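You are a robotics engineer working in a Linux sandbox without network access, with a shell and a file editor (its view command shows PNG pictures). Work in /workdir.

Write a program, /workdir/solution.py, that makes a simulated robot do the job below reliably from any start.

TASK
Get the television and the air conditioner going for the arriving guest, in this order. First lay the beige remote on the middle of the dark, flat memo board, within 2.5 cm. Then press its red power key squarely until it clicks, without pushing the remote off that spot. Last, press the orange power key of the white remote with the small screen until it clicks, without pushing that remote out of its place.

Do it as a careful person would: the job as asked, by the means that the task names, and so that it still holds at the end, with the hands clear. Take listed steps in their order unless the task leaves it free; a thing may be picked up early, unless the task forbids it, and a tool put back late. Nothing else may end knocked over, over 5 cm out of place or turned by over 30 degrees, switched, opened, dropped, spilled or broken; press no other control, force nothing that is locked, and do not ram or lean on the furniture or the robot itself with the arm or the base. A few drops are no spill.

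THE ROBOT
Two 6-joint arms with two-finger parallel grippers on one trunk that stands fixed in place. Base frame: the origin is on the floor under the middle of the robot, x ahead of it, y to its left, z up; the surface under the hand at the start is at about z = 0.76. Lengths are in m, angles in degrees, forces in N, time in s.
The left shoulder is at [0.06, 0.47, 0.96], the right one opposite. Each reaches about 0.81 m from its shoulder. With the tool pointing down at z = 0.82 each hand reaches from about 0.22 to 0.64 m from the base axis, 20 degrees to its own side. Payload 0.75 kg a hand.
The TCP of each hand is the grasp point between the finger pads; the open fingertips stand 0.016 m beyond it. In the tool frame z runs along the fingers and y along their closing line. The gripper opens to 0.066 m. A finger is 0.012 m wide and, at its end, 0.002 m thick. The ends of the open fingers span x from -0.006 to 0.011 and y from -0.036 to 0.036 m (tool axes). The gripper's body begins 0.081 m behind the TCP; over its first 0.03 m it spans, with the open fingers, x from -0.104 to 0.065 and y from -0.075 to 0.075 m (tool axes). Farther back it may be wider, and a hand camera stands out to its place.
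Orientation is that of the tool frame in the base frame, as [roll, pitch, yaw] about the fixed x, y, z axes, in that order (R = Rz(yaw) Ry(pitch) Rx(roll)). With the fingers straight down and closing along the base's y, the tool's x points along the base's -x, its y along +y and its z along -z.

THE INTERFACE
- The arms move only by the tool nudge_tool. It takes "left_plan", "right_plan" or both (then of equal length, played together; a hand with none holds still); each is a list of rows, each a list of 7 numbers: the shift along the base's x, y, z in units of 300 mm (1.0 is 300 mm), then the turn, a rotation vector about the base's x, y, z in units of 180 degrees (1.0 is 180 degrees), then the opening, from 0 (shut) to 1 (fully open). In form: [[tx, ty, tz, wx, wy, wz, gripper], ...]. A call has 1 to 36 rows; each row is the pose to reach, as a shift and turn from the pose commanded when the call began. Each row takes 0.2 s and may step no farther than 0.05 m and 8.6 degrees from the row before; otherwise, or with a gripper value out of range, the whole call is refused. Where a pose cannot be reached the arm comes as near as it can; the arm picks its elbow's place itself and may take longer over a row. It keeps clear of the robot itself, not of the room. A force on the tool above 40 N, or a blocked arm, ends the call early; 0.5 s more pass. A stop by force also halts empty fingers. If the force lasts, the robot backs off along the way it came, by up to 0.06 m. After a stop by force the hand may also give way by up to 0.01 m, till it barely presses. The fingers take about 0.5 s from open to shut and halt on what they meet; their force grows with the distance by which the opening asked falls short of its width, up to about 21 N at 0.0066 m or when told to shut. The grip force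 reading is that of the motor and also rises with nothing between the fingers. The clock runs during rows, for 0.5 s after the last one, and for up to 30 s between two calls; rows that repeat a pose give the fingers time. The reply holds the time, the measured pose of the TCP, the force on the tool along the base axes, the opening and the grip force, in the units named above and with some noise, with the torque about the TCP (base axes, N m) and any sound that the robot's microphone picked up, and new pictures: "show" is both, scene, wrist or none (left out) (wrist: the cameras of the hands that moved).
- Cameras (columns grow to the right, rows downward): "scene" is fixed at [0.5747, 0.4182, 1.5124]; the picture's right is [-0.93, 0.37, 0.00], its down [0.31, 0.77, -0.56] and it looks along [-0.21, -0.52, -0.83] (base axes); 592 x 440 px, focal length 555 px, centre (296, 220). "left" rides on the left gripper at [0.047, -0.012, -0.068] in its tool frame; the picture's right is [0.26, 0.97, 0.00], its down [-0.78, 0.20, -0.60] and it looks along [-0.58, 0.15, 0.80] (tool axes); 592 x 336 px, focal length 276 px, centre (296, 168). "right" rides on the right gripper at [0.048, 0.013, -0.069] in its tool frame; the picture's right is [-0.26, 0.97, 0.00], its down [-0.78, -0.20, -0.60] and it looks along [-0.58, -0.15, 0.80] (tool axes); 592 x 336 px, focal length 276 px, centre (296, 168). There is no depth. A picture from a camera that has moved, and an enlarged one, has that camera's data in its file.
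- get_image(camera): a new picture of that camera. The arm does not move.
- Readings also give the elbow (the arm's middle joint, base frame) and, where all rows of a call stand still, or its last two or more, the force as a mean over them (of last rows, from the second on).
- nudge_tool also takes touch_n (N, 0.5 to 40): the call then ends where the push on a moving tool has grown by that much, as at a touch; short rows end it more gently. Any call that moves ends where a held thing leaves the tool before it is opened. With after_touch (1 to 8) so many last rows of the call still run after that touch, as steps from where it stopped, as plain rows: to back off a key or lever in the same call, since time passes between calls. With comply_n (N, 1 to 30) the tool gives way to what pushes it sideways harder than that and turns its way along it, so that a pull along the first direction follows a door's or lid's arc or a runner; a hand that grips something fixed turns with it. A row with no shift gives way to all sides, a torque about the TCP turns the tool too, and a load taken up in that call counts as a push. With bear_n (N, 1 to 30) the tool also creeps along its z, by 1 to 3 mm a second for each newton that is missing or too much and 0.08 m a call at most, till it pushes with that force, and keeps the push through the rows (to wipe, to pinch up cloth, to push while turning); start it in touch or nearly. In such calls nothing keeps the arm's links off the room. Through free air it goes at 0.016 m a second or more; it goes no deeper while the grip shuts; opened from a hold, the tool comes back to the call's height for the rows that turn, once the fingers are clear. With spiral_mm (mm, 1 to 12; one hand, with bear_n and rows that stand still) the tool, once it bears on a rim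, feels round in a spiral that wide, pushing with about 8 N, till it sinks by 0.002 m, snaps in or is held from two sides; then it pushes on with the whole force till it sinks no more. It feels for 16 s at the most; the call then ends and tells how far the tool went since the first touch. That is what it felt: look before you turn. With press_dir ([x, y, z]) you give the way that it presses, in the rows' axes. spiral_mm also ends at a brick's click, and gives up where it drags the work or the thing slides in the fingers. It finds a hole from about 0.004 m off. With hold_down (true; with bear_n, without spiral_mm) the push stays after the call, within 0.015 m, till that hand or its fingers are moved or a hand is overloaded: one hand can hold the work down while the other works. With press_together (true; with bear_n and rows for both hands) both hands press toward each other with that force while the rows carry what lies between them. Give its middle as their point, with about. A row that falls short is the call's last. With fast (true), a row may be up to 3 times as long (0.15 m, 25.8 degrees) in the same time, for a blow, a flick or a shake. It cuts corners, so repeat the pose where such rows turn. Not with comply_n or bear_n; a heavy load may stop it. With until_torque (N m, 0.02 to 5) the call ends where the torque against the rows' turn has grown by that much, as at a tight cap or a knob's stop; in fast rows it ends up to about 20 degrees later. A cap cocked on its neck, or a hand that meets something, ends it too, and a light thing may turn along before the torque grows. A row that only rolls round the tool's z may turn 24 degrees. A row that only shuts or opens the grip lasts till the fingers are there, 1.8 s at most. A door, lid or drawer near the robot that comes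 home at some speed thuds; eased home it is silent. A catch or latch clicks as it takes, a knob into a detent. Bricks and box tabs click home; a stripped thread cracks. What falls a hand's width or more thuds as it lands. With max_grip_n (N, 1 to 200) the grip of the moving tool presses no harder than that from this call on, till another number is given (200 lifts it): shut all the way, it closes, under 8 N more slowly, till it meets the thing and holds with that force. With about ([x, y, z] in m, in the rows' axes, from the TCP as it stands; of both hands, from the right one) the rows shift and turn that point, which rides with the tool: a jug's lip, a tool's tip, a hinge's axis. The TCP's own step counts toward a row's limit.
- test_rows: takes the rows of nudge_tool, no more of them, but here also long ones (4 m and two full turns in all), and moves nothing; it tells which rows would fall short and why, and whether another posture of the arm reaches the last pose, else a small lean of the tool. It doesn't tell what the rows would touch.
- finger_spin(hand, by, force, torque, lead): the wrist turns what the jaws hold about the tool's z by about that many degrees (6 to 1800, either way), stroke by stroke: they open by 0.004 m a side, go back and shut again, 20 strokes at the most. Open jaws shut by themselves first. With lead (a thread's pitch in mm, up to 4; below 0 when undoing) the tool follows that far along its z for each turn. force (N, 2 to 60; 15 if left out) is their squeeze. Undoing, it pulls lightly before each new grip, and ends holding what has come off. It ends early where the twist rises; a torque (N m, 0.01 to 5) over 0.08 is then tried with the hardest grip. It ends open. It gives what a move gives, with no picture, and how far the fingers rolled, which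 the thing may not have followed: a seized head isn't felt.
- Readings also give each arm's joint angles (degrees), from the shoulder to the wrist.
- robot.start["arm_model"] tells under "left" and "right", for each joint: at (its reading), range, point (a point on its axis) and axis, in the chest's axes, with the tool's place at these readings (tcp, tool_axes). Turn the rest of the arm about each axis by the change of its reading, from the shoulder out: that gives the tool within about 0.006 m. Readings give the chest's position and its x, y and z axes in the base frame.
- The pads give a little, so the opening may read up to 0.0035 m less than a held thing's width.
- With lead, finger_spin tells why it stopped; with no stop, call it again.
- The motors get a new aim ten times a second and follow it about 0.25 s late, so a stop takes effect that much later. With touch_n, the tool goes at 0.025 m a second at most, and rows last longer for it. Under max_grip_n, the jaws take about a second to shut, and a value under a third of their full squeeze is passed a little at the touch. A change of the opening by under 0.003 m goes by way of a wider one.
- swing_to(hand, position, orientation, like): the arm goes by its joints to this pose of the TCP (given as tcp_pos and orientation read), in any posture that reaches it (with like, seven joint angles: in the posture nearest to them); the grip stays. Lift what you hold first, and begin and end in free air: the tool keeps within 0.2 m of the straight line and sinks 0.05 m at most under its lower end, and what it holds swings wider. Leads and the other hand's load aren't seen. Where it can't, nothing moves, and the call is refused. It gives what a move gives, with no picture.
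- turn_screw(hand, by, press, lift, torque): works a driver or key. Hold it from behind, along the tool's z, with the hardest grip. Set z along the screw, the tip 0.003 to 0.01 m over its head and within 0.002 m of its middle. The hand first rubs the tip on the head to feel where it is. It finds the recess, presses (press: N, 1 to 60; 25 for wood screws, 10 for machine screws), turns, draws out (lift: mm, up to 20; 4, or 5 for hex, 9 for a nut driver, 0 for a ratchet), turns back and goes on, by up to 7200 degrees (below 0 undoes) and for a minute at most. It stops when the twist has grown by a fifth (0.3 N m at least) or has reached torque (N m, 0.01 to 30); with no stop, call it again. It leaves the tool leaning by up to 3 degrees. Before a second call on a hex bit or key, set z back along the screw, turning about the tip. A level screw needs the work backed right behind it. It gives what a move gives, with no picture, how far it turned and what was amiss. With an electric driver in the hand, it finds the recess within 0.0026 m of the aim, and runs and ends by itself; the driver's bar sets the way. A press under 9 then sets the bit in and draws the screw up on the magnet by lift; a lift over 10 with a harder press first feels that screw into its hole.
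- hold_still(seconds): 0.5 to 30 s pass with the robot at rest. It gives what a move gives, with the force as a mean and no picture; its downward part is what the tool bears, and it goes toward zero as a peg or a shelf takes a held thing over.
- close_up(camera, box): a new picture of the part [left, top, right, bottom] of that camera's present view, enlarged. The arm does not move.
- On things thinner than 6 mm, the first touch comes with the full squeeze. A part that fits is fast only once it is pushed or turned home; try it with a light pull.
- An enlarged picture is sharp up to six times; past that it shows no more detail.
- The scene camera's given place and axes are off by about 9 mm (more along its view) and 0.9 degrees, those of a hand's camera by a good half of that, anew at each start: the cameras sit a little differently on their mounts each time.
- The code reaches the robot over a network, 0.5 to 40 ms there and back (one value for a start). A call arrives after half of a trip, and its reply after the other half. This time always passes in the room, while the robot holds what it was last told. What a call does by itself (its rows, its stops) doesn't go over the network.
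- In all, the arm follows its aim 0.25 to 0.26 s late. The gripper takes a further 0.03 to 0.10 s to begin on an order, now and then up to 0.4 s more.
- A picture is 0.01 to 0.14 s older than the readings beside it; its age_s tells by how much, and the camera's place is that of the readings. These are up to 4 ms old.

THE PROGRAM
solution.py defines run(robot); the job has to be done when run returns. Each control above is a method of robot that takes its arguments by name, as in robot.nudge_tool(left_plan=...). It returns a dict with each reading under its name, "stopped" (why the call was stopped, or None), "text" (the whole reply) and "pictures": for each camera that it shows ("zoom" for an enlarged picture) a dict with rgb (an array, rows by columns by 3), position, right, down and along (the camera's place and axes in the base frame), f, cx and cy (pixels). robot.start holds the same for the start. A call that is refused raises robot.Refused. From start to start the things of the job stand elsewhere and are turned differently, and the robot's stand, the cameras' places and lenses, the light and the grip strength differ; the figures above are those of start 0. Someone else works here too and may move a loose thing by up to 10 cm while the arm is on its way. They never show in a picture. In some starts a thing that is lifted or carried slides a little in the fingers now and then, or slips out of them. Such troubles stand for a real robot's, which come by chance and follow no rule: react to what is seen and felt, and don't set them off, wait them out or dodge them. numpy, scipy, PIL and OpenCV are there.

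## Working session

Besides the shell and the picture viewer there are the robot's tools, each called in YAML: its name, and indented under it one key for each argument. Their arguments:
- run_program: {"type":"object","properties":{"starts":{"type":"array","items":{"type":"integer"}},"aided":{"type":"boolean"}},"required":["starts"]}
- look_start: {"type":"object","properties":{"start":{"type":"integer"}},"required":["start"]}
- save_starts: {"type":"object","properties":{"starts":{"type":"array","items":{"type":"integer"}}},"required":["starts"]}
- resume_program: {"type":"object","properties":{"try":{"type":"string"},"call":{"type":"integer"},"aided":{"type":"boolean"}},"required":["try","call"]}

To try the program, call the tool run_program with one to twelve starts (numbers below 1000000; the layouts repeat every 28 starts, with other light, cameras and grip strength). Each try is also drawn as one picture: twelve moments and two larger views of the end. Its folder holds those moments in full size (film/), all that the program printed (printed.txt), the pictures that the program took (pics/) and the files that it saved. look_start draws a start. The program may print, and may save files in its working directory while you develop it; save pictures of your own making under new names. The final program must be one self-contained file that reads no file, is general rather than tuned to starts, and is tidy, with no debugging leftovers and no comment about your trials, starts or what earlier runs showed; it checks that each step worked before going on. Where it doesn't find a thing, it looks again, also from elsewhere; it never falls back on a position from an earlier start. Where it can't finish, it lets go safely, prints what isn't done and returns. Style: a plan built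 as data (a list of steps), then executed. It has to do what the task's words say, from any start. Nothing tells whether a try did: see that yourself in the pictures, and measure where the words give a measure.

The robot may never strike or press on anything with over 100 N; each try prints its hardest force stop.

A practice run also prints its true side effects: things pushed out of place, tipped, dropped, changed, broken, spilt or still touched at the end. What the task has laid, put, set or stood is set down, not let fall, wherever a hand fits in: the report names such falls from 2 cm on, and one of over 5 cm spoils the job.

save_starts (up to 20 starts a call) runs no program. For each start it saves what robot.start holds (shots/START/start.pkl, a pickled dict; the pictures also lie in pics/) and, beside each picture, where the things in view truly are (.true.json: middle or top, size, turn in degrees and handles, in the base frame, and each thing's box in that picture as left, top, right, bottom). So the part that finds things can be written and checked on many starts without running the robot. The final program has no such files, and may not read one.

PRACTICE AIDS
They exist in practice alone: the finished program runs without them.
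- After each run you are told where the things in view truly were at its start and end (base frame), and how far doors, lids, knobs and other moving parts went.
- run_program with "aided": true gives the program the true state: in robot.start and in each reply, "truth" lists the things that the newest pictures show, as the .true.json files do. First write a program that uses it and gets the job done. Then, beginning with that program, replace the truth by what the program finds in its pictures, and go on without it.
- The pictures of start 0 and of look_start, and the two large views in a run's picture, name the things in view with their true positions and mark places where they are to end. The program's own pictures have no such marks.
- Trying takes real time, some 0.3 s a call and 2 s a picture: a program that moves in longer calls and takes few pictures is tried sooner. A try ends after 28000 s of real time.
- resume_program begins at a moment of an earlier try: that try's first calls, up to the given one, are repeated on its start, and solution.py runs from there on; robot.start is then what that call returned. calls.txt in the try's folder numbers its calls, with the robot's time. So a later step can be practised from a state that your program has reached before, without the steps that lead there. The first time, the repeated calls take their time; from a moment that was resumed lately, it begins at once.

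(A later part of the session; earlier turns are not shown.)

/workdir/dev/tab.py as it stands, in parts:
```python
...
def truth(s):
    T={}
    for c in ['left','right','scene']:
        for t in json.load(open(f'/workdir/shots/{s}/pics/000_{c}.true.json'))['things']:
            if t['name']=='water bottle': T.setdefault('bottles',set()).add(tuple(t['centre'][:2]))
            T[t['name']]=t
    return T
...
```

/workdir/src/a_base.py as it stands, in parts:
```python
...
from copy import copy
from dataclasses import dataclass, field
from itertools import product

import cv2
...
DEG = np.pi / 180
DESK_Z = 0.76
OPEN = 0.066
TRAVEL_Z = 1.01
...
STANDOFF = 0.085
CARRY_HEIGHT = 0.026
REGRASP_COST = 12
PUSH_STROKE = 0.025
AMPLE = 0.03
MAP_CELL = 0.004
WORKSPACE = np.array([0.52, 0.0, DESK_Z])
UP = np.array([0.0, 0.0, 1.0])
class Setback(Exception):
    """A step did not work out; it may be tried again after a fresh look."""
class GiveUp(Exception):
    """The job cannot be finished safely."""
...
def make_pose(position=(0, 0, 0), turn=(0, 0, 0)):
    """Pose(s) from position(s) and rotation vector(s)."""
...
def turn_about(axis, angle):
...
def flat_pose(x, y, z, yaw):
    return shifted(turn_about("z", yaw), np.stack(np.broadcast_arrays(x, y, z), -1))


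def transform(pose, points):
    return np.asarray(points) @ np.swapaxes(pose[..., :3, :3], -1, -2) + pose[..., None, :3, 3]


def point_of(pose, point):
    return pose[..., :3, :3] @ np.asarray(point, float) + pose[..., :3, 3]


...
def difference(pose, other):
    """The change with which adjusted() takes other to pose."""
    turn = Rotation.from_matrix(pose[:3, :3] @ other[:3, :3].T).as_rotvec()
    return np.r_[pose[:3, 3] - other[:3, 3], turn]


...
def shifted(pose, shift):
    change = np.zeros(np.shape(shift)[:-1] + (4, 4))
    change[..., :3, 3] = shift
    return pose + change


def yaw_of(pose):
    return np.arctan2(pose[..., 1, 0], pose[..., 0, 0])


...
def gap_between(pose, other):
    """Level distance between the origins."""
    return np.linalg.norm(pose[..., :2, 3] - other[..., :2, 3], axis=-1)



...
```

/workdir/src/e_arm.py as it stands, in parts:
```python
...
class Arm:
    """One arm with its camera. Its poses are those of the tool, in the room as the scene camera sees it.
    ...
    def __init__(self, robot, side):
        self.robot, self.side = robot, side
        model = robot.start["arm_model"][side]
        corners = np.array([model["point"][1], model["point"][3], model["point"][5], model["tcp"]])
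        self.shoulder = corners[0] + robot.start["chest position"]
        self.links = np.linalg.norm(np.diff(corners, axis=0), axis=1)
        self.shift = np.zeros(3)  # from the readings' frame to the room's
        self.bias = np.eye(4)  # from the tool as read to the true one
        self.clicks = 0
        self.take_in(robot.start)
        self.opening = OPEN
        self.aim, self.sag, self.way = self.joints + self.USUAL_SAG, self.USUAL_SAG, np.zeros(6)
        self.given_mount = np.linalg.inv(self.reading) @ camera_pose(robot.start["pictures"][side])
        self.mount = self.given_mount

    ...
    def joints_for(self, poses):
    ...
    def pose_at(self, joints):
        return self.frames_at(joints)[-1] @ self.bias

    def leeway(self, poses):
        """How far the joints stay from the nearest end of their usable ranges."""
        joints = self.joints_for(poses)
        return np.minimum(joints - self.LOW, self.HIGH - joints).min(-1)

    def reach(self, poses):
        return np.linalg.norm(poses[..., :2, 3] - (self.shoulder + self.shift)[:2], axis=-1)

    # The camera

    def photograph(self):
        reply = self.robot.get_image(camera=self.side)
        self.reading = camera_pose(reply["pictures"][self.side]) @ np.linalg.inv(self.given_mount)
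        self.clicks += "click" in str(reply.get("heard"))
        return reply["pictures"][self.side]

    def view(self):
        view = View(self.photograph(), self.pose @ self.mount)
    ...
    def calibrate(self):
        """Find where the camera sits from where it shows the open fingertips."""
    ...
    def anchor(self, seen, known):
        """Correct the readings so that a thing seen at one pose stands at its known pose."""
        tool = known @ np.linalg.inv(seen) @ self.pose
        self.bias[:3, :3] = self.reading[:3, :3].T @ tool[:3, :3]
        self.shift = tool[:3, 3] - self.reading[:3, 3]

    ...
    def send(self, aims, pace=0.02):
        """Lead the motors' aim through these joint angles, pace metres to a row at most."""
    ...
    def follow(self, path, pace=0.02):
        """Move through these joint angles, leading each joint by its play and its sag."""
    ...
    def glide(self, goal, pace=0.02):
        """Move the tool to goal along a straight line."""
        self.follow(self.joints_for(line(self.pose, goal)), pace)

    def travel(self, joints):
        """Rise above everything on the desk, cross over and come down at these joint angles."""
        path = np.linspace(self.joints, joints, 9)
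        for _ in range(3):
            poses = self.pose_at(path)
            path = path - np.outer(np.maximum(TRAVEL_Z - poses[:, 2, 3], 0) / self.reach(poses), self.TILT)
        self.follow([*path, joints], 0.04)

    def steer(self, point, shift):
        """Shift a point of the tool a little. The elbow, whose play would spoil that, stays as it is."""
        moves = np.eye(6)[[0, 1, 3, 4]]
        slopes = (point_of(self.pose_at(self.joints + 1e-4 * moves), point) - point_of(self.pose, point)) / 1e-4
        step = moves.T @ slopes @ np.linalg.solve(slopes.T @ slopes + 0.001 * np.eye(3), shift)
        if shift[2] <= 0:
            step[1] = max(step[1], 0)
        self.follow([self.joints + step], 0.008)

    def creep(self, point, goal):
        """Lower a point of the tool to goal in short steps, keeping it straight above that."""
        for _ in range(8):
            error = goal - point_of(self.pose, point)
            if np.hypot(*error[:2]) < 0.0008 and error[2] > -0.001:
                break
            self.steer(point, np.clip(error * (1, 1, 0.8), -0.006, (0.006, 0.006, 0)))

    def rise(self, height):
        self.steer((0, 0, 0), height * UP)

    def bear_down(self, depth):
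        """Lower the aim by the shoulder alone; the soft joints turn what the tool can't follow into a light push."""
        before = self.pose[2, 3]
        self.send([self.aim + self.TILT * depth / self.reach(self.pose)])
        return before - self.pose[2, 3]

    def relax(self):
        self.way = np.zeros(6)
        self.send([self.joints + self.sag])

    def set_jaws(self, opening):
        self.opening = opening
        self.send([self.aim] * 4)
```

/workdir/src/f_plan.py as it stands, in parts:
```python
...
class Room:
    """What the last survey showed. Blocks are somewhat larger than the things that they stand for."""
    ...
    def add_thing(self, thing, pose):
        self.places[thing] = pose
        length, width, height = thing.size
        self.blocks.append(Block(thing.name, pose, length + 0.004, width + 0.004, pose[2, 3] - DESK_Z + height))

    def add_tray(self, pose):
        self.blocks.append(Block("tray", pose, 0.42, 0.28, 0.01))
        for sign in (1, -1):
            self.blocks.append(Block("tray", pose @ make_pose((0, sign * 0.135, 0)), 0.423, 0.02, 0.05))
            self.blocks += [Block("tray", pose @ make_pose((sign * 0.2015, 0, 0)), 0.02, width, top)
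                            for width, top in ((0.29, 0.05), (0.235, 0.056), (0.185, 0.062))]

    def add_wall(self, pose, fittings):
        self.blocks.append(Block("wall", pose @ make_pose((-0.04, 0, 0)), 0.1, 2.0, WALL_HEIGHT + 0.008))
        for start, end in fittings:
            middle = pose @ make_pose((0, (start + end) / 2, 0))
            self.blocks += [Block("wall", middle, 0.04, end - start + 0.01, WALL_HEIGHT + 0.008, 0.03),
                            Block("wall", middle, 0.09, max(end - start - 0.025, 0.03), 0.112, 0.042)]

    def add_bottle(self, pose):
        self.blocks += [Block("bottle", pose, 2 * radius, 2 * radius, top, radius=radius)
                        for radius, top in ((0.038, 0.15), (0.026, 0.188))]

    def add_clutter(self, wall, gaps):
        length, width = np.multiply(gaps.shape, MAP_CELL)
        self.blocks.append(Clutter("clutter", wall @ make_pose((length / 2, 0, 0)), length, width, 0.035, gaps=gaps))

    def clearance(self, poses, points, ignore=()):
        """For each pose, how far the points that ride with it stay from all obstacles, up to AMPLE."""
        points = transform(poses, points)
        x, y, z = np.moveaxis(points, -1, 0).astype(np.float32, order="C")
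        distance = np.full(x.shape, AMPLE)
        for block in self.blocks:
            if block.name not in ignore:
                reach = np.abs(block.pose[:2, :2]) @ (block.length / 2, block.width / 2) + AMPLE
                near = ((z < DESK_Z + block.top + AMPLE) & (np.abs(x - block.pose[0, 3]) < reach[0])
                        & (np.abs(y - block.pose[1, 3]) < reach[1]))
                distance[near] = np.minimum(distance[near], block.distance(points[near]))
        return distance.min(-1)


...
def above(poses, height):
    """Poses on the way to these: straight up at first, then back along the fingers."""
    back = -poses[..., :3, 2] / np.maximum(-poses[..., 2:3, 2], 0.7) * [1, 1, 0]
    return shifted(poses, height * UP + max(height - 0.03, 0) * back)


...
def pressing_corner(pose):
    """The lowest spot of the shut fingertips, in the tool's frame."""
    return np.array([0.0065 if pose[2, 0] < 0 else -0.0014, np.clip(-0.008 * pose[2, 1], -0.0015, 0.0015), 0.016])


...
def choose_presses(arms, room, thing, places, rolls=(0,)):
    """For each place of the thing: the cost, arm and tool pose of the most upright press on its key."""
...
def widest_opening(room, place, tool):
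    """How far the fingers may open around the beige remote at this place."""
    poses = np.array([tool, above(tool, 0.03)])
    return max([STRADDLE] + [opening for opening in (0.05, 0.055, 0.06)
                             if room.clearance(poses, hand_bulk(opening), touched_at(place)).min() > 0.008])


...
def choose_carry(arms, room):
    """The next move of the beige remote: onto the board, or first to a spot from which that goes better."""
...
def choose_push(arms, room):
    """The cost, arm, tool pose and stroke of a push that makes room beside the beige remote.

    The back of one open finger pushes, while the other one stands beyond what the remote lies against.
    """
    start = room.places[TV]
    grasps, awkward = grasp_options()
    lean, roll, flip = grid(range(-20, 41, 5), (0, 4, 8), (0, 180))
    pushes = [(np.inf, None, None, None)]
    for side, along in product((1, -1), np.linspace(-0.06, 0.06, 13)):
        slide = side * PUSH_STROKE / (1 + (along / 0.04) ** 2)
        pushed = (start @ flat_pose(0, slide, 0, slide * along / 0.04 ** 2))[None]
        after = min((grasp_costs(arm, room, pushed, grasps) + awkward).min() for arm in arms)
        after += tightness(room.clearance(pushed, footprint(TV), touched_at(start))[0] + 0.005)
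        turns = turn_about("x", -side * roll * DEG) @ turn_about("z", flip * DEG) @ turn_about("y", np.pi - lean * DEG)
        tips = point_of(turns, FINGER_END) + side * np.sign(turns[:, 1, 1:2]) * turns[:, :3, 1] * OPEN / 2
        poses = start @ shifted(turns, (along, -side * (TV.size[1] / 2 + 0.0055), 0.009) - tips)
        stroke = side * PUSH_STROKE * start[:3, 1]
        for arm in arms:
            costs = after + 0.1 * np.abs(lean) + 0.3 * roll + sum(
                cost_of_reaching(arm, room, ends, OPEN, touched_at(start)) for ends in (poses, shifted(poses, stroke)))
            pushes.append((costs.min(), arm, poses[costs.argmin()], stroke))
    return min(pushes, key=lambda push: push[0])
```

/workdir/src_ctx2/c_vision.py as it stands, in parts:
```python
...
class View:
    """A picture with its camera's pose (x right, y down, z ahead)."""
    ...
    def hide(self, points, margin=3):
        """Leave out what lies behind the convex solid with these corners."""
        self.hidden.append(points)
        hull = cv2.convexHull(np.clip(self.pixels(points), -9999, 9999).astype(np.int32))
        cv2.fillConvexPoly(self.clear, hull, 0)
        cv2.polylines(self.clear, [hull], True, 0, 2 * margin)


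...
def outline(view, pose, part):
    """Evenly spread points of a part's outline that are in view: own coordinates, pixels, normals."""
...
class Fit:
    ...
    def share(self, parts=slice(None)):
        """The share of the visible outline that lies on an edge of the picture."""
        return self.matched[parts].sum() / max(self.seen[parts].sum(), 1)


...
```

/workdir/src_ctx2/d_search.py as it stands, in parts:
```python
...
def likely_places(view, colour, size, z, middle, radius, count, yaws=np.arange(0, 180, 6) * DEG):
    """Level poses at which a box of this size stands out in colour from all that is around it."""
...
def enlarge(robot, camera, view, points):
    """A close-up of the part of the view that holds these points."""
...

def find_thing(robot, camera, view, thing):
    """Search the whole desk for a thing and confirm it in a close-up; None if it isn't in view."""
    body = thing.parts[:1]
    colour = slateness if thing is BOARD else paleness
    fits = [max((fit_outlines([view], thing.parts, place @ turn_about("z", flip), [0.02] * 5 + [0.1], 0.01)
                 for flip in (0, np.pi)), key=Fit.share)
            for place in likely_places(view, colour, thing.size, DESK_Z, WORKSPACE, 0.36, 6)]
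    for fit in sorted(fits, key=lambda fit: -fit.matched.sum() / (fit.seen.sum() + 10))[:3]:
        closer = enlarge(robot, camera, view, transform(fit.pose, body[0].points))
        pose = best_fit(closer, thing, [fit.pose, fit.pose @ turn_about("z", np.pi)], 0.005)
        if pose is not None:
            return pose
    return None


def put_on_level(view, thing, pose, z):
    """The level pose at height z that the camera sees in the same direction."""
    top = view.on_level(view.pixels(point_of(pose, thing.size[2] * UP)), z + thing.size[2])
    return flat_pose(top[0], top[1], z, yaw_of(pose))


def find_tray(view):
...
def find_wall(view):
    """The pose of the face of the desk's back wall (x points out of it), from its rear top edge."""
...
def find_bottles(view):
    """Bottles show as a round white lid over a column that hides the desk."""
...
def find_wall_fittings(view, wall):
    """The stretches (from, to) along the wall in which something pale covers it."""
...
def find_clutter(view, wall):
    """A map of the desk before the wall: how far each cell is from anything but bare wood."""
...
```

```bash
cd /workdir && python3 - <<'EOF'
p='/workdir/src/f_plan.py'; s=open(p).read()
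s=s.replace('''    for side, along in product((1, -1), np.linspace(-0.06, 0.06, 13)):
        slide = side * PUSH_STROKE / (1 + (along / 0.04) ** 2)''','''    for side, along, length in product((1, -1), np.linspace(-0.06, 0.06, 13), (0.015, 0.02, 0.025)):
        slide = side * length / (1 + (along / 0.04) ** 2)''')
s=s.replace("stroke = side * PUSH_STROKE * start[:3, 1]","stroke = side * length * start[:3, 1]")
open(p,'w').write(s)
p='/workdir/src/a_base.py'; s=open(p).read()
s=s.replace("PUSH_STROKE = 0.025\n","")
s=s.replace("from dataclasses import dataclass, field\n","from dataclasses import dataclass, field\nfrom functools import partial\n")
open(p,'w').write(s)
p='/workdir/src/d_search.py'; s=open(p).read()
old=s[s.index("def find_thing("):s.index("def put_on_level(")]
s=s.replace(old,'''def find_thing(robot, camera, view, thing):
    """Search the whole desk for a thing and confirm it in a close-up; None if it isn't in view."""
    colour = slateness if thing is BOARD else paleness
    fits = [max((fit_outlines([view], thing.parts, place @ turn_about("z", flip), [0.02] * 5 + [0.1], 0.01)
                 for flip in (0, np.pi)), key=Fit.share)
            for place in likely_places(view, colour, thing.size, DESK_Z, WORKSPACE, 0.36, 6)]
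    for fit in sorted(fits, key=lambda fit: -fit.matched.sum() / (fit.seen.sum() + 10))[:3]:
        closer = enlarge(robot, camera, view, transform(fit.pose, thing.parts[0].points))
        pose = best_fit(closer, thing, [fit.pose, fit.pose @ turn_about("z", np.pi)], 0.005)
        if pose is not None:
            return pose
    return None


''')
open(p,'w').write(s)
EOF
cat > src/g_job.py <<'EOF'


# ---------------------------------------------------------------- the job

class Job:
    def __init__(self, robot):
        self.robot = robot
        self.arms = [Arm(robot, side) for side in ("right", "left")]
        self.room = Room()
        self.scene_pose = None
        self.aligned = False
        self.clicked = set()

    # Looking

    def survey(self):
        """Take the hands out of the way and find where everything is now."""
        self.clear_hands()
        view = View(self.robot.get_image(camera="scene")["pictures"]["scene"], self.scene_pose)
        if self.scene_pose is None:
            self.scene_pose = view.pose = self.true_to_height(view)
        room, seen = Room(), {}
        tray = find_tray(view)
        if tray is not None:
            room.add_tray(tray)
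            view.hide(transform(tray, TRAY.parts[0].points))
        for thing in (TV, AC, BOARD):
            seen[thing] = self.locate(view, thing)
            view.hide(transform(seen[thing][1], thing.parts[0].points))
        for thing in (BOARD, AC, TV):
            viewer, pose = seen[thing]
            on_board = thing is not BOARD and lies_over(pose, room.places[BOARD], BOARD)
            room.add_thing(thing, put_on_level(viewer, thing, pose, DESK_Z + on_board * BOARD.size[2]))
        for bottle in find_bottles(view):
            room.add_bottle(bottle)
            view.hide(transform(bottle, np.vstack([part.points for part in BOTTLE.parts])))
        wall = find_wall(view)
        if wall is None:
            raise Setback("the desk's back wall isn't in view")
        room.add_wall(wall, find_wall_fittings(view, wall))
        room.add_clutter(wall, find_clutter(view, wall))
        if self.room.places and gap_between(room.places[BOARD], self.room.places[BOARD]) > 0.008:
            self.aligned = False
        self.room = room

    def true_to_height(self, view):
        """The scene camera's pose, raised or lowered until a thing of known size lies on the desk."""
        for thing in (BOARD, TV, AC):
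            pose = find_thing(self.robot, "scene", view, thing)
            if pose is not None:
                return shifted(view.pose, (DESK_Z - pose[2, 3]) * UP)
        return view.pose

    def locate(self, view, thing):
        """A view that shows the thing, and its pose. What the scene camera misses, the hands look for."""
        pose = find_thing(self.robot, "scene", view, thing)
        for arm, aside in product(self.arms, (0, 0.2, -0.2)):
            if pose is None:
                arm.travel(lookout(arm, WORKSPACE + (0, aside, 0)))
                view = arm.view()
                pose = find_thing(self.robot, arm.side, view, thing)
            if aside < 0:
                arm.park()
        if pose is None:
            raise Setback(f"the {thing.name} is nowhere to be seen")
        return view, pose

    def align(self):
        """Let each hand look at the board, so that its readings agree with the scene camera."""
        board = self.room.places[BOARD]
        for arm in self.arms:
            arm.set_jaws(OPEN)
            arm.travel(lookout(arm, board[:3, 3]))
            arm.calibrate()
            seen = find_thing(self.robot, arm.side, arm.view(), BOARD)
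            if seen is None:
                raise Setback(f"the {arm.side} hand doesn't see the memo board")
            if seen[:3, 0] @ board[:3, 0] < 0:
                seen = seen @ turn_about("z", np.pi)
            if not agree(seen, board, 0.08):
                raise Setback("the memo board has moved")
            arm.anchor(seen, board)
            arm.park()
        self.aligned = True

    def look_at(self, arm, thing, doubt=0.0, view=None):
        """Correct the arm's readings by where its camera sees the thing; False if that isn't in its place."""
        known = self.room.places[thing]
        guesses = [shifted(known, (x, y, 0)) for x, y in product({-doubt, 0, doubt}, repeat=2)]
        seen = best_fit(view or arm.view(), thing, guesses)
        if seen is None or not agree(seen, known, 0.012 + doubt):
            return False
        arm.anchor(seen, known)
        return True

    def require_sight(self, arm, thing, doubt=0.0):
        if not self.look_at(arm, thing, doubt):
            raise Setback(f"the {thing.name} isn't where it was")

    # Moving about

    def approach(self, arm, thing, goal, opening):
        """Bring the tool to just above goal, with an eye on the thing."""
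        arm.set_jaws(opening)
        arm.travel(arm.joints_for(above(goal, STANDOFF)))
        doubt = 0.0 if self.look_at(arm, thing, 0.012) else 0.012
        for height in (0.05, 0.028):
            arm.glide(above(goal, height))
            self.require_sight(arm, thing, doubt)
            doubt = 0.0

    def lower(self, arm, thing, point, goal, heights):
        """Creep down with a point of the tool toward its goal, with a look at each of these heights."""
        for height in heights:
            arm.creep(point, goal + height * UP)
            self.require_sight(arm, thing)

    def clear_hands(self):
        for arm in self.arms:
            if arm.pose[2, 3] < DESK_Z + STANDOFF:
                low = arm.pose
                arm.rise(0.025)
                arm.glide(above(low, STANDOFF))
            arm.park()

    # The beige remote's way to the board

    def is_laid(self):
        gap = gap_between(self.room.places[TV], self.room.places[BOARD])
        if TV in self.clicked:
            return gap < 0.02
        return gap < 0.013 and np.isfinite(self.best_press(TV)[0])

    def move_remote(self):
        """Carry the beige remote to the board, or do what has to come first to that end."""
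        for room in (self.room, self.room.without("clutter")):
            carry = choose_carry(self.arms, room)
            if carry:
                return self.carry_remote(carry, room)
        cost, arm, tool, stroke = choose_push(self.arms, room)
        if not np.isfinite(cost):
            raise GiveUp("neither hand can get at the beige remote")
        self.push_remote(arm, tool, stroke)

    def push_remote(self, arm, tool, stroke):
        spot = point_of(tool, FINGER_END)
        self.approach(arm, TV, tool, OPEN)
        self.lower(arm, TV, FINGER_END, spot, [0.014])
        arm.creep(FINGER_END, spot)
        arm.creep(FINGER_END, spot + stroke)
        arm.creep(FINGER_END, spot + 0.8 * stroke)

    def carry_remote(self, carry, room):
        arm, start, goal = carry.arm, room.places[TV], carry.goal
        tool = start @ carry.grasp
        self.approach(arm, TV, tool, widest_opening(room, start, tool))
        self.lower(arm, TV, FINGER_END, point_of(tool, FINGER_END), [0.017])
        arm.creep(FINGER_END, point_of(tool, FINGER_END))
        way = carry.way @ carry.grasp
        try:
            arm.set_jaws(0)
            held = self.check_hold(arm, np.linalg.inv(arm.pose) @ start)[0]
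            arm.rise(0.012)
            arm.glide(way[0], 0.01)
            held = self.check_hold(arm, held)[0]
            arm.follow(arm.joints_for(way), 0.012)
            held, view = self.check_hold(arm, held)
            if carry.is_last and not self.board_is_below(arm, view):
                arm.follow(arm.joints_for(way[::-1]), 0.012)
                goal = start
            self.set_down(arm, held, goal, goal @ carry.grasp)
        except Setback:
            self.put_down_here(arm)
            raise
        finally:
            arm.set_jaws(widest_opening(room, goal, arm.pose))

    def check_hold(self, arm, held):
        """Where the beige remote sits in the hand now, and the view past it."""
        if not arm.holds(TV.size[1]):
            raise Setback("the beige remote isn't between the fingers")
        view = arm.view()
        guesses = [arm.pose @ held @ make_pose((slide, 0, 0)) for slide in (0, -0.01, 0.01)]
        seen = best_fit(view, TV, guesses)
        if seen is None:
            raise Setback("the beige remote doesn't sit in the hand as it should")
        view.hide(transform(seen, TV.parts[0].points), 5)
        return np.linalg.inv(arm.pose) @ seen, view

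    def board_is_below(self, arm, view):
        """False if the board's outline should be in this view but isn't."""
        in_view = len(outline(view, self.room.places[BOARD], BOARD.parts[0])[0]) >= 25
        return self.look_at(arm, BOARD, 0.01, view) or not in_view

    def set_down(self, arm, held, place, planned):
        """Lower the held remote until it rests at this place."""
        level = above(place @ np.linalg.inv(held), 0.011)
        if arm.leeway(level) < 0 or np.linalg.norm(difference(level, planned)[3:]) > 12 * DEG:
            level = shifted(planned, place[:3, 3] + 0.011 * UP - point_of(planned, held[:3, 3]))
        arm.glide(level, 0.008)
        arm.creep(held[:3, 3], place[:3, 3] + 0.003 * UP)
        self.put_down_here(arm)

    def put_down_here(self, arm):
        """Sink until what the hand holds takes its weight, and stop pushing."""
        if arm.holds(TV.size[1]):
            arm.follow([arm.joints + 0.1 * DEG * arm.TILT])
            lag = 0
            for _ in range(30):
                lag += 0.003 - arm.bear_down(0.003)
                if lag > 0.008:
                    break
            arm.relax()
        else:
            arm.rise(0.015)

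    # The keys

    def best_press(self, thing):
        return choose_presses(self.arms, self.room, thing, self.room.places[thing][None], range(-20, 21, 10))[0]

    def has_clicked(self, thing):
        return thing in self.clicked

    def press_key(self, thing):
        """Set a corner of the shut fingertips on the power key and push, ever harder, until it clicks."""
        cost, arm, tool = self.best_press(thing)
        if not np.isfinite(cost):
            raise GiveUp(f"neither hand can reach the power key of the {thing.name}")
        corner, key = pressing_corner(tool), point_of(self.room.places[thing], thing.key)
        self.approach(arm, thing, tool, 0)
        clicks = arm.clicks
        try:
            self.lower(arm, thing, corner, key, [0.014, 0.006])
            arm.creep(corner, key + 0.003 * UP)
            for _ in range(16):
                if arm.clicks > clicks:
                    break
                if np.hypot(*(point_of(arm.pose, corner) - key)[:2]) > 0.0035:
                    raise Setback(f"the fingertip is off the power key of the {thing.name}")
                arm.bear_down(0.002)
        finally:
            arm.rise(0.025)
            if arm.clicks > clicks:
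                self.clicked.add(thing)
        if thing not in self.clicked:
            raise Setback(f"the power key of the {thing.name} didn't click")


def agree(seen, known, limit):
    change = difference(seen, known)
    return np.linalg.norm(change[:3]) < limit and np.linalg.norm(change[3:]) < 14 * DEG


def lies_over(pose, place, thing):
    return np.all(np.abs(point_of(np.linalg.inv(place), pose[:3, 3])[:2]) < np.divide(thing.size[:2], 2))


def lookout(arm, point):
    """Joint angles at which the hand's camera looks at this point from above everything."""
    base = arm.shoulder + arm.shift
    x, y, _ = point - base
    out = make_pose((np.clip(np.hypot(x, y) - 0.15, 0.25, 0.51), 0, 0)) @ turn_about("y", np.pi)
    return arm.joints_for(flat_pose(base[0], base[1], TRAVEL_Z, np.arctan2(y, x)) @ out)


@dataclass
class Step:
    aim: str
    is_done: callable
    attempt: callable


PLAN = [
    Step("align the hands with the scene camera", lambda job: job.aligned, Job.align),
    Step("lay the beige remote on the middle of the memo board", Job.is_laid, Job.move_remote),
    Step("press the red power key of the beige remote",
         partial(Job.has_clicked, thing=TV), partial(Job.press_key, thing=TV)),
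    Step("press the orange power key of the white remote",
         partial(Job.has_clicked, thing=AC), partial(Job.press_key, thing=AC)),
]


def run(robot):
    """After every attempt, look afresh and go on with the first step that isn't done."""
    job, left = Job(robot), PLAN
    for _ in range(MAX_ATTEMPTS):
        try:
            job.survey()
            left = [step for step in PLAN if not step.is_done(job)]
            if not left:
                print("Done: the beige remote lies on the memo board and both power keys have clicked.")
                return
            print("Next:", left[0].aim)
            left[0].attempt(job)
        except (Setback, robot.Refused) as trouble:
            print("Setback:", trouble)
        except GiveUp as reason:
            print("Giving up:", reason)
            break
    job.clear_hands()
    print("Not done:", "; ".join(step.aim for step in left))
EOF
python3 - <<'EOF'
p='/workdir/src/e_arm.py'; s=open(p).read()
s=s.replace('''    def steer(self''','''    def park(self):
        if np.abs(self.joints - self.PARKED).max() > 6 * DEG:
            self.travel(self.PARKED)

    def steer(self''')
s=s.replace('''    # The camera
''','''    def holds(self, width):
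        return self.opening == 0 and abs(self.width - width) < 0.007

    # The camera
''')
s=s.replace('''        self.opening = opening
        self.send([self.aim] * 4)''','''        if opening != self.opening:
            self.opening = opening
            self.send([self.aim] * 4)''')
open(p,'w').write(s)
p='/workdir/src/f_plan.py'; s=open(p).read()
s=s.replace('''    def clearance(self, poses''','''    def without(self, name):
        return Room(self.places, [block for block in self.blocks if block.name != name])

    def clearance(self, poses''')
open(p,'w').write(s)
p='/workdir/src/a_base.py'; s=open(p).read()
s=s.replace("REGRASP_COST = 12\n","REGRASP_COST = 12\nMAX_ATTEMPTS = 24\n")
open(p,'w').write(s)
EOF
cat > dev/tail.py <<'EOF'


# ==== development harness ====
import pickle as _pk, time as _tm, traceback as _tb
_MM = np.array([1e3] * 3 + [57.3] * 3)
np.set_printoptions(precision=1, suppress=True, linewidth=200)
_L = []
_real_print = print
def _log(*a): _L.append('[%d %.0f] ' % (len(_R.LOG) - 1, _R.clock) + ' '.join(str(x) for x in a))
def print(*a):
    _log('>>', *a)
    if not str(a[0]).startswith('Next'): _real_print(*a)
class _Rec:
    def __init__(s, robot):
        s._r = robot; s.start = robot.start; s.Refused = robot.Refused; s.LOG = [('start', {}, dict(robot.start))]; s.clock = 0
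        s.truth = {t['name']: t for t in robot.start.get('truth', [])}
    def __getattr__(s, n):
        def f(**k):
            r = getattr(s._r, n)(**k); s.LOG.append((n, k, dict(r))); s.truth.update({t['name']: t for t in r.get('truth', [])})
            s.clock = r.get('clock', s.clock)
            if r.get('heard') or r.get('stopped'): _log('   HEARD/STOP', r.get('heard'), r.get('stopped'))
            return r
        return f
_EV = []
def _wrap(owner, name, after):
    old = owner[name] if isinstance(owner, dict) else getattr(owner, name)
    def new(*a, **k):
        t = _tm.process_time(); r = old(*a, **k); after(r, _tm.process_time() - t, *a, **k); return r
    if isinstance(owner, dict): owner[name] = new
    else: setattr(owner, name, new)
def _F(a): return np.array(next(r for n, k, r in _R.LOG[::-1] if a.side + '_wrist_force' in r)[a.side + '_wrist_force'])
_wrap(Arm, 'anchor', lambda r, t, a, s, k: _log('  anchor', a.side, difference(s, k) * _MM, 'shift', a.shift * 1e3, 'bias', difference(a.bias, np.eye(4))[3:] * 57.3))
_wrap(Arm, 'glide', lambda r, t, a, g, *x: _log('  glide err', difference(a.pose, g) * _MM, 'F', _F(a)))
_wrap(Arm, 'travel', lambda r, t, a, q: _log('  travel', a.side, 'err', difference(a.pose, a.pose_at(q)) * _MM, 'F', _F(a)))
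_wrap(Arm, 'creep', lambda r, t, a, p, g: _log('  creep err', (point_of(a.pose, p) - g) * 1e3, 'F', _F(a)))
_wrap(Arm, 'bear_down', lambda r, t, a, d: _log('  bear %.1f' % (r * 1e3), a.pose[:3, 3] * 1e3, 'F', _F(a)))
_wrap(Arm, 'rise', lambda r, t, a, d: _log('  rise', a.pose[:3, 3] * 1e3))
_wrap(Arm, 'set_jaws', lambda r, t, a, o: _log('  jaws', a.side, o, a.width))
_wrap(Job, 'check_hold', lambda r, t, j, a, h: _log('  hold', difference(r[0], h) * _MM, a.width))
_wrap(Job, 'look_at', lambda r, t, j, a, th, *x: r or _log('  NOT SEEN', th.name))
_bf = best_fit
def best_fit(view, thing, guesses, doubt=0.008):
    global fit_outlines
    fo = fit_outlines; got = []
    def spy(*a): got.append(fo(*a)); return got[-1]
    fit_outlines = spy
    try: r = _bf(view, thing, guesses, doubt)
    finally: fit_outlines = fo
    f = next((f for f in got if f.pose is r), None) or max(got, key=lambda f: f.matched.sum())
    _log('    fit', thing.name, 'OK' if r is not None else 'NO', '%.2f/%d' % (f.share(), f.seen.sum()))
    _EV.append(dict(call=len(_R.LOG) - 1, thing=thing.name, pose=view.pose, hidden=list(view.hidden), guesses=guesses, doubt=doubt, fit=f.pose, ok=r is not None))
    return r
def _survey(r, t, j):
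    o = ''
    for th, n, d in ((TV, 'TV remote', -90), (BOARD, 'memo board', 90), (AC, 'air conditioner remote', 90)):
        p = j.room.places[th]; o += ' %s %s %.0f' % (th.name[:5], p[:3, 3] * 1e3, yaw_of(p) / DEG)
        if n in _R.truth: o += ' (err %s)' % ((p[:2, 3] - _R.truth[n]['centre'][:2]) * 1e3)
    _log('SURVEY %.0fs' % t, o, 'gap %.1f' % (1e3 * gap_between(j.room.places[TV], j.room.places[BOARD])), [b.name[0] for b in j.room.blocks].count('b') - 1)
    _EV.append(dict(call=len(_R.LOG) - 1, room=[dict(vars(b)) for b in j.room.blocks], scene=j.scene_pose))
_wrap(Job, 'survey', _survey)
def _carry(c, t, *a):
    if c is None: return _log('CARRY none')
    g = c.grasp
    _log('CARRY %.0fs %s cost %.0f along %.0f lean %.0f roll %.0f -> %s yaw %.0f lift %.0f last %s' % (t, c.arm.side, c.cost, point_of(g, FINGER_END)[0] * 1e3, np.degrees(np.arccos(-g[2, 2])), np.degrees(np.arcsin(g[2, 1])), c.goal[:2, 3] * 1e3, yaw_of(c.goal) / DEG, (c.way[0, 2, 3] - .76) * 1e3, c.is_last))
_wrap(globals(), 'choose_carry', _carry)
_wrap(globals(), 'choose_push', lambda r, t, *a: _log('PUSH', r[0], r[1] and r[1].side, r[3]))
_wrap(Job, 'approach', lambda r, t, j, a, th, g, o: _log(' approached', a.side, th.name, 'slant %.0f' % np.degrees(np.arccos(-g[2, 2])), 'joints', a.joints / DEG))
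_run = run
def run(robot):
    global _R
    _R = _Rec(robot)
    try: _run(_R)
    except Exception: _log(_tb.format_exc()); raise
    finally:
        open('log.txt', 'w').write('\n'.join(_L) + '\n'); _pk.dump((_R.LOG, _EV), open('log.pkl', 'wb'))
EOF
cat > dev/mk.sh <<'EOF'
#!/bin/sh
cd /workdir
if [ "$1" = final ]; then cat src/*.py > solution.py; else cat src/*.py dev/tail.py > solution.py; fi
python3 -c "import solution" && wc -l solution.py; rm -rf __pycache__
EOF
chmod +x dev/mk.sh; dev/mk.sh
```

```text
1419 solution.py
```

run_program:
  starts: [6]
  aided: true

```text
start 6: the program ran to its end; ended at 310 s after 194 calls; force stops 0; side effects: none; picture: runs/007_start6/film.png
truly, at the start (base frame, m): TV remote middle [0.523, -0.131, 0.768], turned 90.0 degrees; memo board middle [0.515, -0.003, 0.764], turned -110.0 degrees; TV power key middle [0.586, -0.141, 0.776], slid to -0.0 (shut 0.0, open 0.002); air conditioner power key middle [0.489, 0.115, 0.778], slid to -0.0 (shut 0.0, open 0.002); air conditioner remote middle [0.517, 0.129, 0.769], turned -82.0 degrees; lid middle [0.4, 0.22, 0.931], turned 70.0 degrees; lid middle [0.395, 0.29, 0.931], turned 85.0 degrees; water bottle middle [0.4, 0.22, 0.847], turned 70.0 degrees; night light middle [0.365, 0.06, 0.835], turned 90.0 degrees; water bottle middle [0.395, 0.29, 0.847], turned 85.0 degrees; sleep key middle [0.465, 0.131, 0.778], slid to -0.0 (shut 0.0, open 0.002); display light key middle [0.468, 0.112, 0.778], slid to -0.0 (shut 0.0, open 0.002); mode key middle [0.486, 0.134, 0.778], slid to -0.0 (shut 0.0, open 0.002); fan speed key middle [0.505, 0.137, 0.778], slid to -0.0 (shut 0.0, open 0.002); swing key middle [0.507, 0.118, 0.778], slid to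 -0.0 (shut 0.0, open 0.002); TV remote key 0 middle [0.487, -0.131, 0.776], slid to -0.0 (shut 0.0, open 0.002)
truly, at the end (base frame, m): TV remote middle [0.515, -0.002, 0.775], turned -60.0 degrees; memo board middle [0.515, -0.003, 0.764], turned -110.0 degrees; TV power key middle [0.456, -0.024, 0.784], slid to -0.0 (shut 0.0, open 0.002); air conditioner power key middle [0.487, 0.116, 0.778], slid to -0.0 (shut 0.0, open 0.002); air conditioner remote middle [0.515, 0.13, 0.769], turned -82.0 degrees; lid middle [0.395, 0.29, 0.931], turned 85.0 degrees; water bottle middle [0.4, 0.36, 0.847], turned 100.0 degrees; lid middle [0.4, 0.22, 0.931], turned 70.0 degrees; water bottle middle [0.395, 0.29, 0.847], turned 85.0 degrees; water bottle middle [0.4, 0.22, 0.847], turned 70.0 degrees
truly, parts that move: TV power key slides from 0 (shut) to 2 (open) mm: -0 at the start, -0 to 0.9 on the way, -0 at the end; air conditioner power key slides from 0 (shut) to 2 (open) mm: -0 at the start, -0 to 1.5 on the way, -0 at the end; sleep key slides from 0 (shut) to 2 (open) mm: -0 at the start, -0 to -0 on the way, -0 at the end; display light key slides from 0 (shut) to 2 (open) mm: -0 at the start, -0 to -0 on the way, -0 at the end; mode key slides from 0 (shut) to 2 (open) mm: -0 at the start, -0 to -0 on the way, -0 at the end; fan speed key slides from 0 (shut) to 2 (open) mm: -0 at the start, -0 to -0 on the way, -0 at the end; swing key slides from 0 (shut) to 2 (open) mm: -0 at the start, -0 to -0 on the way, -0 at the end; TV remote key 0 slides from 0 (shut) to 2 (open) mm: -0 at the start, -0 to -0 on the way, -0 at the end
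Setback: the beige remote isn't where it was
Done: the beige remote lies on the memo board and both power keys have clicked.
```

```bash
cd /workdir && cat runs/007_start6/log.txt | cut -c1-210
```

```text
[1 5]   travel right err [-4.   1.9  1.9  0.2 -1.1 -0.2] F [8.  1.8 6.4]
[2 10]   travel left err [-3.9 -1.5  3.1 -0.6 -1.1  0.1] F [ 8.4 -1.9  5.8]
[4 10]     fit memo board OK 0.99/136
[5 10]     fit beige remote OK 0.97/441
[6 10]     fit white remote OK 0.97/573
[7 10]     fit memo board OK 0.99/136
[7 10] SURVEY 5s  beige [ 520.8 -135.2  760. ] -0 (err [-2.2 -4.2]) memo  [514.1  -5.6 760. ] 160 (err [-0.9 -2.6]) white [517.8 127.2 760. ] 8 (err [ 0.8 -1.8]) gap 129.8 2
[7 10] >> Next: align the hands with the scene camera
[7 10]   jaws right 0.066 0.0658
[8 20]   travel right err [  5.5  -1.9 -17.9  -1.1   1.5   0.2] F [-11.  -11.8  -3.4]
[11 20]     fit memo board OK 1.00/116
[11 20]   anchor right [ 3.7 -3.7 -3.1 -1.3 -0.  -0.8] shift [-2.1 -3.1  0.7] bias [-0.9 -0.9 -0.8]
[12 26]   travel right err [-5.4  0.9  4.3 -0.2 -1.8 -0. ] F [7.9 2.  6.9]
[12 26]   jaws left 0.066 0.066
[13 31]   travel left err [  2.1  -2.1 -17.9   1.6   0.9  -0.3] F [-14.4  16.6  -5. ]
[16 31]     fit memo board OK 0.94/113
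[16 31]   anchor left [10.2 26.6 -6.2  3.2  0.   3.5] shift [-4.9 -6.5  1.1] bias [ 2.1 -2.4  3.6]
[17 38]   travel left err [-5.6 -2.3  2.7 -0.4 -1.8 -0. ] F [ 8.6 -2.4  4.5]
[19 38]     fit beige remote OK 0.97/441
[20 38]     fit white remote OK 0.97/573
[21 38]     fit memo board OK 0.99/136
[21 38] SURVEY 4s  beige [ 520.8 -135.2  760. ] -0 (err [-2.2 -4.2]) memo  [514.1  -5.6 760. ] 160 (err [-0.9 -2.6]) white [517.8 127.2 760. ] 8 (err [ 0.8 -1.8]) gap 129.8 2
[21 38] >> Next: lay the beige remote on the middle of the memo board
[21 38] CARRY 1s right cost 22 along -0 lean 0 roll 0 -> [ 480. -120.] yaw -40 lift 26 last False
[22 44]   jaws right 0.06 0.0599
[24 54]   travel right err [  3.5  -4.6 -19.3  -1.5   1.8   0.2] F [-17.1 -13.8   0.3]
[25 54]     fit beige remote OK 0.60/268
[25 54]   anchor right [-15.   -3.5  -0.6  -0.5   1.2   0.5] shift [11.1 -0.6  1.6] bias [-0.3  0.2 -0.4]
[26 56]   glide err [-2.8 -3.6 -0.2 -0.3  0.1 -0.1] F [23.  16.  -3.9]
[27 56]     fit beige remote NO 0.43/150
[27 56]   NOT SEEN beige remote
[27 56] >> Setback: the beige remote isn't where it was
[28 58]   rise [ 513.5 -139.4  853.9]
[29 60]   glide err [ 1.1 -0.   2.2 -0.2 -0.4  0.1] F [ 6.2  4.4 -5.4]
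[31 69]   travel right err [-4.7  1.8 -5.   0.3 -2.6  0.1] F [7.5 2.7 5.3]
[33 69]     fit beige remote OK 0.97/441
[34 69]     fit white remote OK 0.97/573
[35 69]     fit memo board OK 0.99/136
[35 69] SURVEY 4s  beige [ 520.8 -135.2  760. ] -0 (err [-2.2 -4.2]) memo  [514.1  -5.6 760. ] 160 (err [-0.9 -2.6]) white [517.8 127.2 760. ] 8 (err [ 0.8 -1.8]) gap 129.8 2
[35 69] >> Next: lay the beige remote on the middle of the memo board
[35 69] CARRY 1s right cost 21 along -0 lean 0 roll 0 -> [ 480. -120.] yaw -40 lift 26 last False
[35 69]   jaws right 0.06 0.0599
[37 84]   travel right err [  2.1  -4.3 -20.1  -1.4   1.8   0.2] F [0.5 0.4 3.8]
[38 84]     fit beige remote OK 1.00/57
[38 84]   anchor right [13.2 -0.6  0.7 -1.1 -0.6  0. ] shift [-1.2 -1.5  0.9] bias [ 0.7 -0.4 -0.4]
[39 85]   glide err [-1.3 -2.1  0.1 -0.4  0.4 -0.3] F [-19.3 -15.4   2.9]
[40 85]     fit beige remote OK 1.00/136
[40 85]   anchor right [-0.2  0.7 -0.4  0.9  0.2  0. ] shift [-1.2 -1.1  1.3] bias [-0.2 -0.2 -0.4]
[41 87]   glide err [-1.1 -0.1 -0.9 -0.  -0.1 -0.3] F [-0.6  0.8  4.4]
[42 87]     fit beige remote OK 0.99/169
[42 87]   anchor right [-0.4  0.5 -0.3  0.3  0.2  0.1] shift [-1.  -1.3  1.6] bias [-0.5 -0.  -0.2]
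[42 87]  approached right beige remote slant 0 joints [  36.1   65.    41.2   -0.1   73.5 -142.8]
[46 92]   creep err [-0.1  0.2 -2.9] F [-20.4 -15.7   2.9]
[47 92]     fit beige remote OK 1.00/206
[47 92]   anchor right [0.2 0.5 0.  0.  0.1 0. ] shift [-1.2 -1.8  1.5] bias [-0.6  0.  -0.2]
[50 95]   creep err [0.6 0.3 0.4] F [4.2 3.6 4.6]
[51 97]   jaws right 0 0.0371
[52 97]     fit beige remote OK 0.93/212
[52 97]   hold [ 0.5  0.4  0.2 -1.1 -0.2 -0.2] 0.0371
[53 100]   rise [ 517.6 -138.1  791.1]
[54 101]   glide err [ 1.   0.4  2.1  0.3 -0.3  0.1] F [ 0.1 -1.9 -8.1]
[55 101]     fit beige remote OK 0.92/212
[55 101]   hold [ 0.   0.1  0.  -0.3  0.1 -0. ] 0.0371
[58 109]     fit beige remote OK 0.92/212
[58 109]   hold [-0.  -0.1 -0.   0.2 -0.   0.1] 0.0371
[59 111]   glide err [-0.5  0.2 -0.8 -0.1 -0.   0.3] F [3.3 1.2 3.6]
[63 116]   creep err [-0.3  0.6 -1.8] F [4.5 2.1 4.2]
[65 118]   bear 0.5 [ 477.4 -117.7  780.2] F [-3.2 -4.4  5.7]
[66 119]   bear 0.0 [ 477.2 -117.7  780.2] F [-12.6 -13.7   6.6]
[67 120]   bear 0.1 [ 477.2 -117.7  780.1] F [ 1.7 -1.  11.9]
[69 125]   jaws right 0.06 0.0601
[70 127]   rise [ 477.9 -117.   812.7]
[71 129]   glide err [ 0.8  0.4 -0.7  0.2 -0.2 -0.1] F [ 1.2  0.9 -9.3]
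[73 136]   travel right err [-5.5  2.6 -0.1  0.1 -2.6  0.3] F [7.5 2.2 5.9]
[75 136]     fit beige remote OK 0.89/436
[76 136]     fit white remote OK 0.97/573
[77 136]     fit memo board OK 0.99/136
[77 136] SURVEY 4s  beige [ 477.2 -123.3  760. ] -40 (err [-2.8 -4.3]) memo  [514.1  -5.6 760. ] 160 (err [-0.9 -2.6]) white [517.8 127.2 760. ] 8 (err [ 0.8 -1.8]) gap 123.4 2
[77 136] >> Next: lay the beige remote on the middle of the memo board
[77 136] CARRY 1s right cost 12 along -10 lean 25 roll 0 -> [514.1  -5.6] yaw -150 lift 26 last True
[77 136]   jaws right 0.06 0.0601
[79 149]   travel right err [  5.1  -6.7 -22.5  -1.    1.8   0. ] F [-15.8  -9.1   1.8]
[80 149]     fit beige remote OK 1.00/177
[80 149]   anchor right [-1.4 -1.  -0.7 -1.3  0.3  0.1] shift [-0.2 -2.7  1.8] bias [ 0.5 -0.6 -0.7]
[81 151]   glide err [-1.7 -2.2  0.5 -0.4  0.3 -0.1] F [25.8 15.1 -4. ]
[82 151]     fit beige remote OK 1.00/47
[82 151]   anchor right [ 0.  -0.2  0.9 -0.5 -0.4  0.1] shift [ 0.3 -3.1  0.9] bias [ 0.7 -1.2 -0.6]
[83 153]   glide err [-1.3 -2.1 -1.  -0.4  0.1  0.2] F [3.4 1.5 5.4]
[84 153]     fit beige remote OK 0.98/60
[84 153]   anchor right [ 0.9  0.1 -0.3  0.7 -0.1  0. ] shift [-0.5 -2.6  1.2] bias [ 0.1 -0.8 -0.3]
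[84 153]  approached right beige remote slant 25 joints [  32.5   65.2   43.7   22.4   80.4 -112.6]
[89 159]   creep err [-0.  -0.1 -3.5] F [6.3 4.6 3.7]
[90 159]     fit beige remote OK 0.97/149
[90 159]   anchor right [-0.7  0.5 -0.5 -0.2  0.6  0.1] shift [-0.2 -3.2  1.6] bias [ 0.7 -0.5 -0.5]
[97 167]   creep err [-0.7 -0.2 -2.6] F [-19.9 -11.2   6.8]
[98 169]   jaws right 0 0.0372
[99 169]     fit beige remote OK 0.96/269
[99 169]   hold [ 0.5 -1.3 -0.2  0.3  0.  -0.3] 0.0372
[100 171]   rise [ 476.5 -120.7  792.2]
[101 173]   glide err [-0.4 -0.7 -1.1 -0.1 -0.3  0.1] F [-20.1 -13.    1.2]
[102 173]     fit beige remote OK 0.96/269
[102 173]   hold [-0.   0.  -0.   0.  -0.1  0. ] 0.0372
[106 186]     fit beige remote OK 0.96/271
[106 186]   hold [ 0.1  0.  -0.  -0.   0.   0.1] 0.0372
[106 186]     fit memo board OK 1.00/41
[106 186]   anchor right [ 1.5 -0.2  0.1 -1.2 -0.7 -0.5] shift [-1.2 -4.   1.5] bias [-0.8 -0.5 -0.3]
[107 188]   glide err [ 0.5 -0.6  0.3  0.2  0.2 -0.1] F [-19.3 -23.2   2.9]
[115 197]   creep err [ 1.6  1.9 -0.5] F [-6.3 -4.8  2.8]
[117 199]   bear 1.0 [520.4  -1.8 787.2] F [-15.5 -17.2   2.9]
[118 200]   bear 0.1 [520.4  -1.8 787.1] F [-8.7 -9.7  4.9]
[119 201]   bear 0.0 [520.8  -1.5 787.1] F [-18.6 -21.7   5.4]
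[120 203]   bear 0.4 [521.5  -1.1 786.7] F [11.3 15.5  8.3]
[122 206]   jaws right 0.06 0.0604
[123 208]   rise [518.5  -2.8 812.7]
[124 211]   glide err [ 0.8  0.8  2.7  0.3 -0.2 -0. ] F [19.4 20.7 -2.9]
[126 217]   travel right err [-5.7  0.6  2.7 -0.1 -2.5 -0.5] F [8.1 2.8 6.9]
[128 217]     fit beige remote OK 0.99/400
[129 217]     fit white remote OK 0.97/573
[130 217]     fit memo board OK 0.99/115
[130 217] SURVEY 4s  beige [515.5  -3.9 768. ] -150 (err [-0.5 -2.9]) memo  [513.9  -5.9 760. ] 160 (err [-1.1 -2.9]) white [517.8 127.2 760. ] 8 (err [ 0.8 -1.8]) gap 2.5 2
[130 217] >> Next: press the red power key of the beige remote
[131 224]   jaws right 0 0.0004
[133 230]   travel right err [  3.   -3.7 -21.2  -1.3   0.8   0.1] F [0.4 0.9 4.9]
[134 230]     fit beige remote OK 0.99/266
[134 230]   anchor right [ 1.  -1.1 -1.2  0.6 -0.5 -0.2] shift [-1.1 -2.1  3.6] bias [-0.8  0.2 -0.5]
[135 232]   glide err [-1.4 -2.7 -3.8 -0.7  0.9 -0.2] F [2.9 2.7 5.7]
[136 232]     fit beige remote OK 0.98/246
[136 232]   anchor right [ 0.1  0.2  0.2 -0.4 -0.2 -0.1] shift [-0.9 -2.9  3.4] bias [-1.2  0.1 -0.5]
[137 234]   glide err [ 0.5  1.1  0.1 -0.1  0.1  0.2] F [-16.2 -19.5   2.4]
[138 234]     fit beige remote OK 0.97/244
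[138 234]   anchor right [ 0.1 -0.   0.3 -0.   0.  -0. ] shift [-1.  -2.9  3. ] bias [-1.2  0.1 -0.5]
[138 234]  approached right beige remote slant 10 joints [49.1 64.1 39.3 -2.  66.7  5.2]
[142 238]   creep err [-0.1  0.4 -1. ] F [-13.  -16.    2.4]
[143 238]     fit beige remote OK 0.92/153
[143 238]   anchor right [ 0.8 -0.2 -0.3 -0.5 -0.3 -0.3] shift [-1.5 -3.4  3.5] bias [-1.8 -0.1 -0.7]
[151 248]    HEARD/STOP click None
[151 248]   creep err [-0.1 -0.3 -4.1] F [-2.8 -4.2  4.6]
[152 248]     fit beige remote OK 0.87/106
[152 248]   anchor right [-0.1 -1.1  0.2 -0.3 -0.6 -0.2] shift [-1.  -2.6  3.8] bias [-2.4  0.1 -0.8]
[152 248]   creep err [-0.3  0.6 -1. ] F [-2.8 -4.2  4.6]
[153 250]   rise [457.8 -22.1 834.1]
[154 252]   rise [457.8 -21.9 859.1]
[155 254]   glide err [-2.7 -0.2 -2.9 -0.2  0.6  0.4] F [ 0.3  0.6 -8.2]
[157 260]   travel right err [-5.7  1.2  3.7 -0.1 -2.3  0.1] F [7.9 2.1 6.1]
[159 260]     fit beige remote OK 1.00/400
[160 260]     fit white remote OK 0.97/573
[161 260]     fit memo board OK 0.98/115
[161 260] SURVEY 4s  beige [514.8  -4.4 768. ] -150 (err [-0.2 -2.4]) memo  [513.9  -5.9 760. ] 160 (err [-1.1 -2.9]) white [517.8 127.2 760. ] 8 (err [ 0.8 -1.8]) gap 1.8 2
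[161 260] >> Next: press the orange power key of the white remote
[162 267]   jaws left 0 0.0
[163 272]   travel left err [  2.4   3.8 -18.2   1.2   0.9  -0.5] F [-12.4  10.5   0.1]
[164 272]     fit white remote OK 0.90/326
[164 272]   anchor left [-3.4 -3.7 -0.7 -2.2  0.2 -1.4] shift [-1.8 -7.4  1.5] bias [ 0.2 -1.   2.4]
[165 274]   glide err [-2.1  1.3 -2.2  0.2  0.7  0.3] F [ 2.  -2.9  5. ]
[166 274]     fit white remote OK 0.90/325
[166 274]   anchor left [-0.7 -1.  -0.5  0.3  0.5 -0.3] shift [-1.8 -6.1  1.8] bias [ 0.  -1.7  2.2]
[167 276]   glide err [ 0.7 -0.7  1.3 -0.1 -0.1  0.2] F [-14.7  13.    1.8]
[168 276]     fit white remote OK 0.90/319
[168 276]   anchor left [-0.4 -0.7  0.1  0.7  0.3  0. ] shift [-1.7 -4.6  1.8] bias [ 0.3 -2.3  2.2]
[168 276]  approached left white remote slant 10 joints [-38.9  55.5  56.2  -1.   59.8   4.3]
[173 282]   creep err [-0.3  0.5 -3.2] F [-14.5  13.3   3. ]
[174 282]     fit white remote OK 0.88/248
[174 282]   anchor left [ 0.   0.  -0.1  0.4 -0.1  0. ] shift [-1.7 -4.3  2.1] bias [ 0.7 -2.5  2.1]
[181 290]   creep err [ 0.7 -0.2 -2.2] F [0.3 0.9 4.4]
[182 290]     fit white remote OK 0.78/242
[182 290]   anchor left [-0.3 -0.   0.1 -0.  -0.2 -0. ] shift [-1.3 -4.3  2. ] bias [ 0.8 -2.4  2.1]
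[182 290]   creep err [0.8 0.1 1. ] F [0.3 0.9 4.4]
[183 291]   bear 0.4 [493.  109.9 800.2] F [-0.4  1.3  4.2]
[184 292]   bear 2.5 [492.3 110.1 797.7] F [-5.5  4.6  2.9]
[185 293]   bear 0.6 [492.7 110.2 797.1] F [ 3.3 -2.3  5.1]
[186 294]    HEARD/STOP click None
[186 294]   bear 1.1 [491.9 110.5 796. ] F [-7.1  5.7  5.9]
[187 297]    HEARD/STOP click None
[187 297]   rise [491.6 109.8 824.3]
[188 299]   rise [489.8 110.3 847.5]
[189 301]   glide err [ 0.4  1.7 -0.4  0.2 -0.2  0. ] F [-0.2 -0.8 -8.7]
[190 306]   travel left err [-3.6  1.6  3.8  0.2 -2.   0.6] F [ 8.2 -2.   6.4]
[192 306]     fit beige remote OK 0.99/400
[193 306]     fit white remote OK 0.97/573
[194 306]     fit memo board OK 0.98/115
[194 306] SURVEY 4s  beige [514.8  -4.4 768. ] -150 (err [-0.2 -2.4]) memo  [513.9  -5.9 760. ] 160 (err [-1.1 -2.9]) white [516.3 127.8 760. ] 8 (err [ 1.3 -2.2]) gap 1.8 2
[194 306] >> Done: the beige remote lies on the memo board and both power keys have clicked.
```

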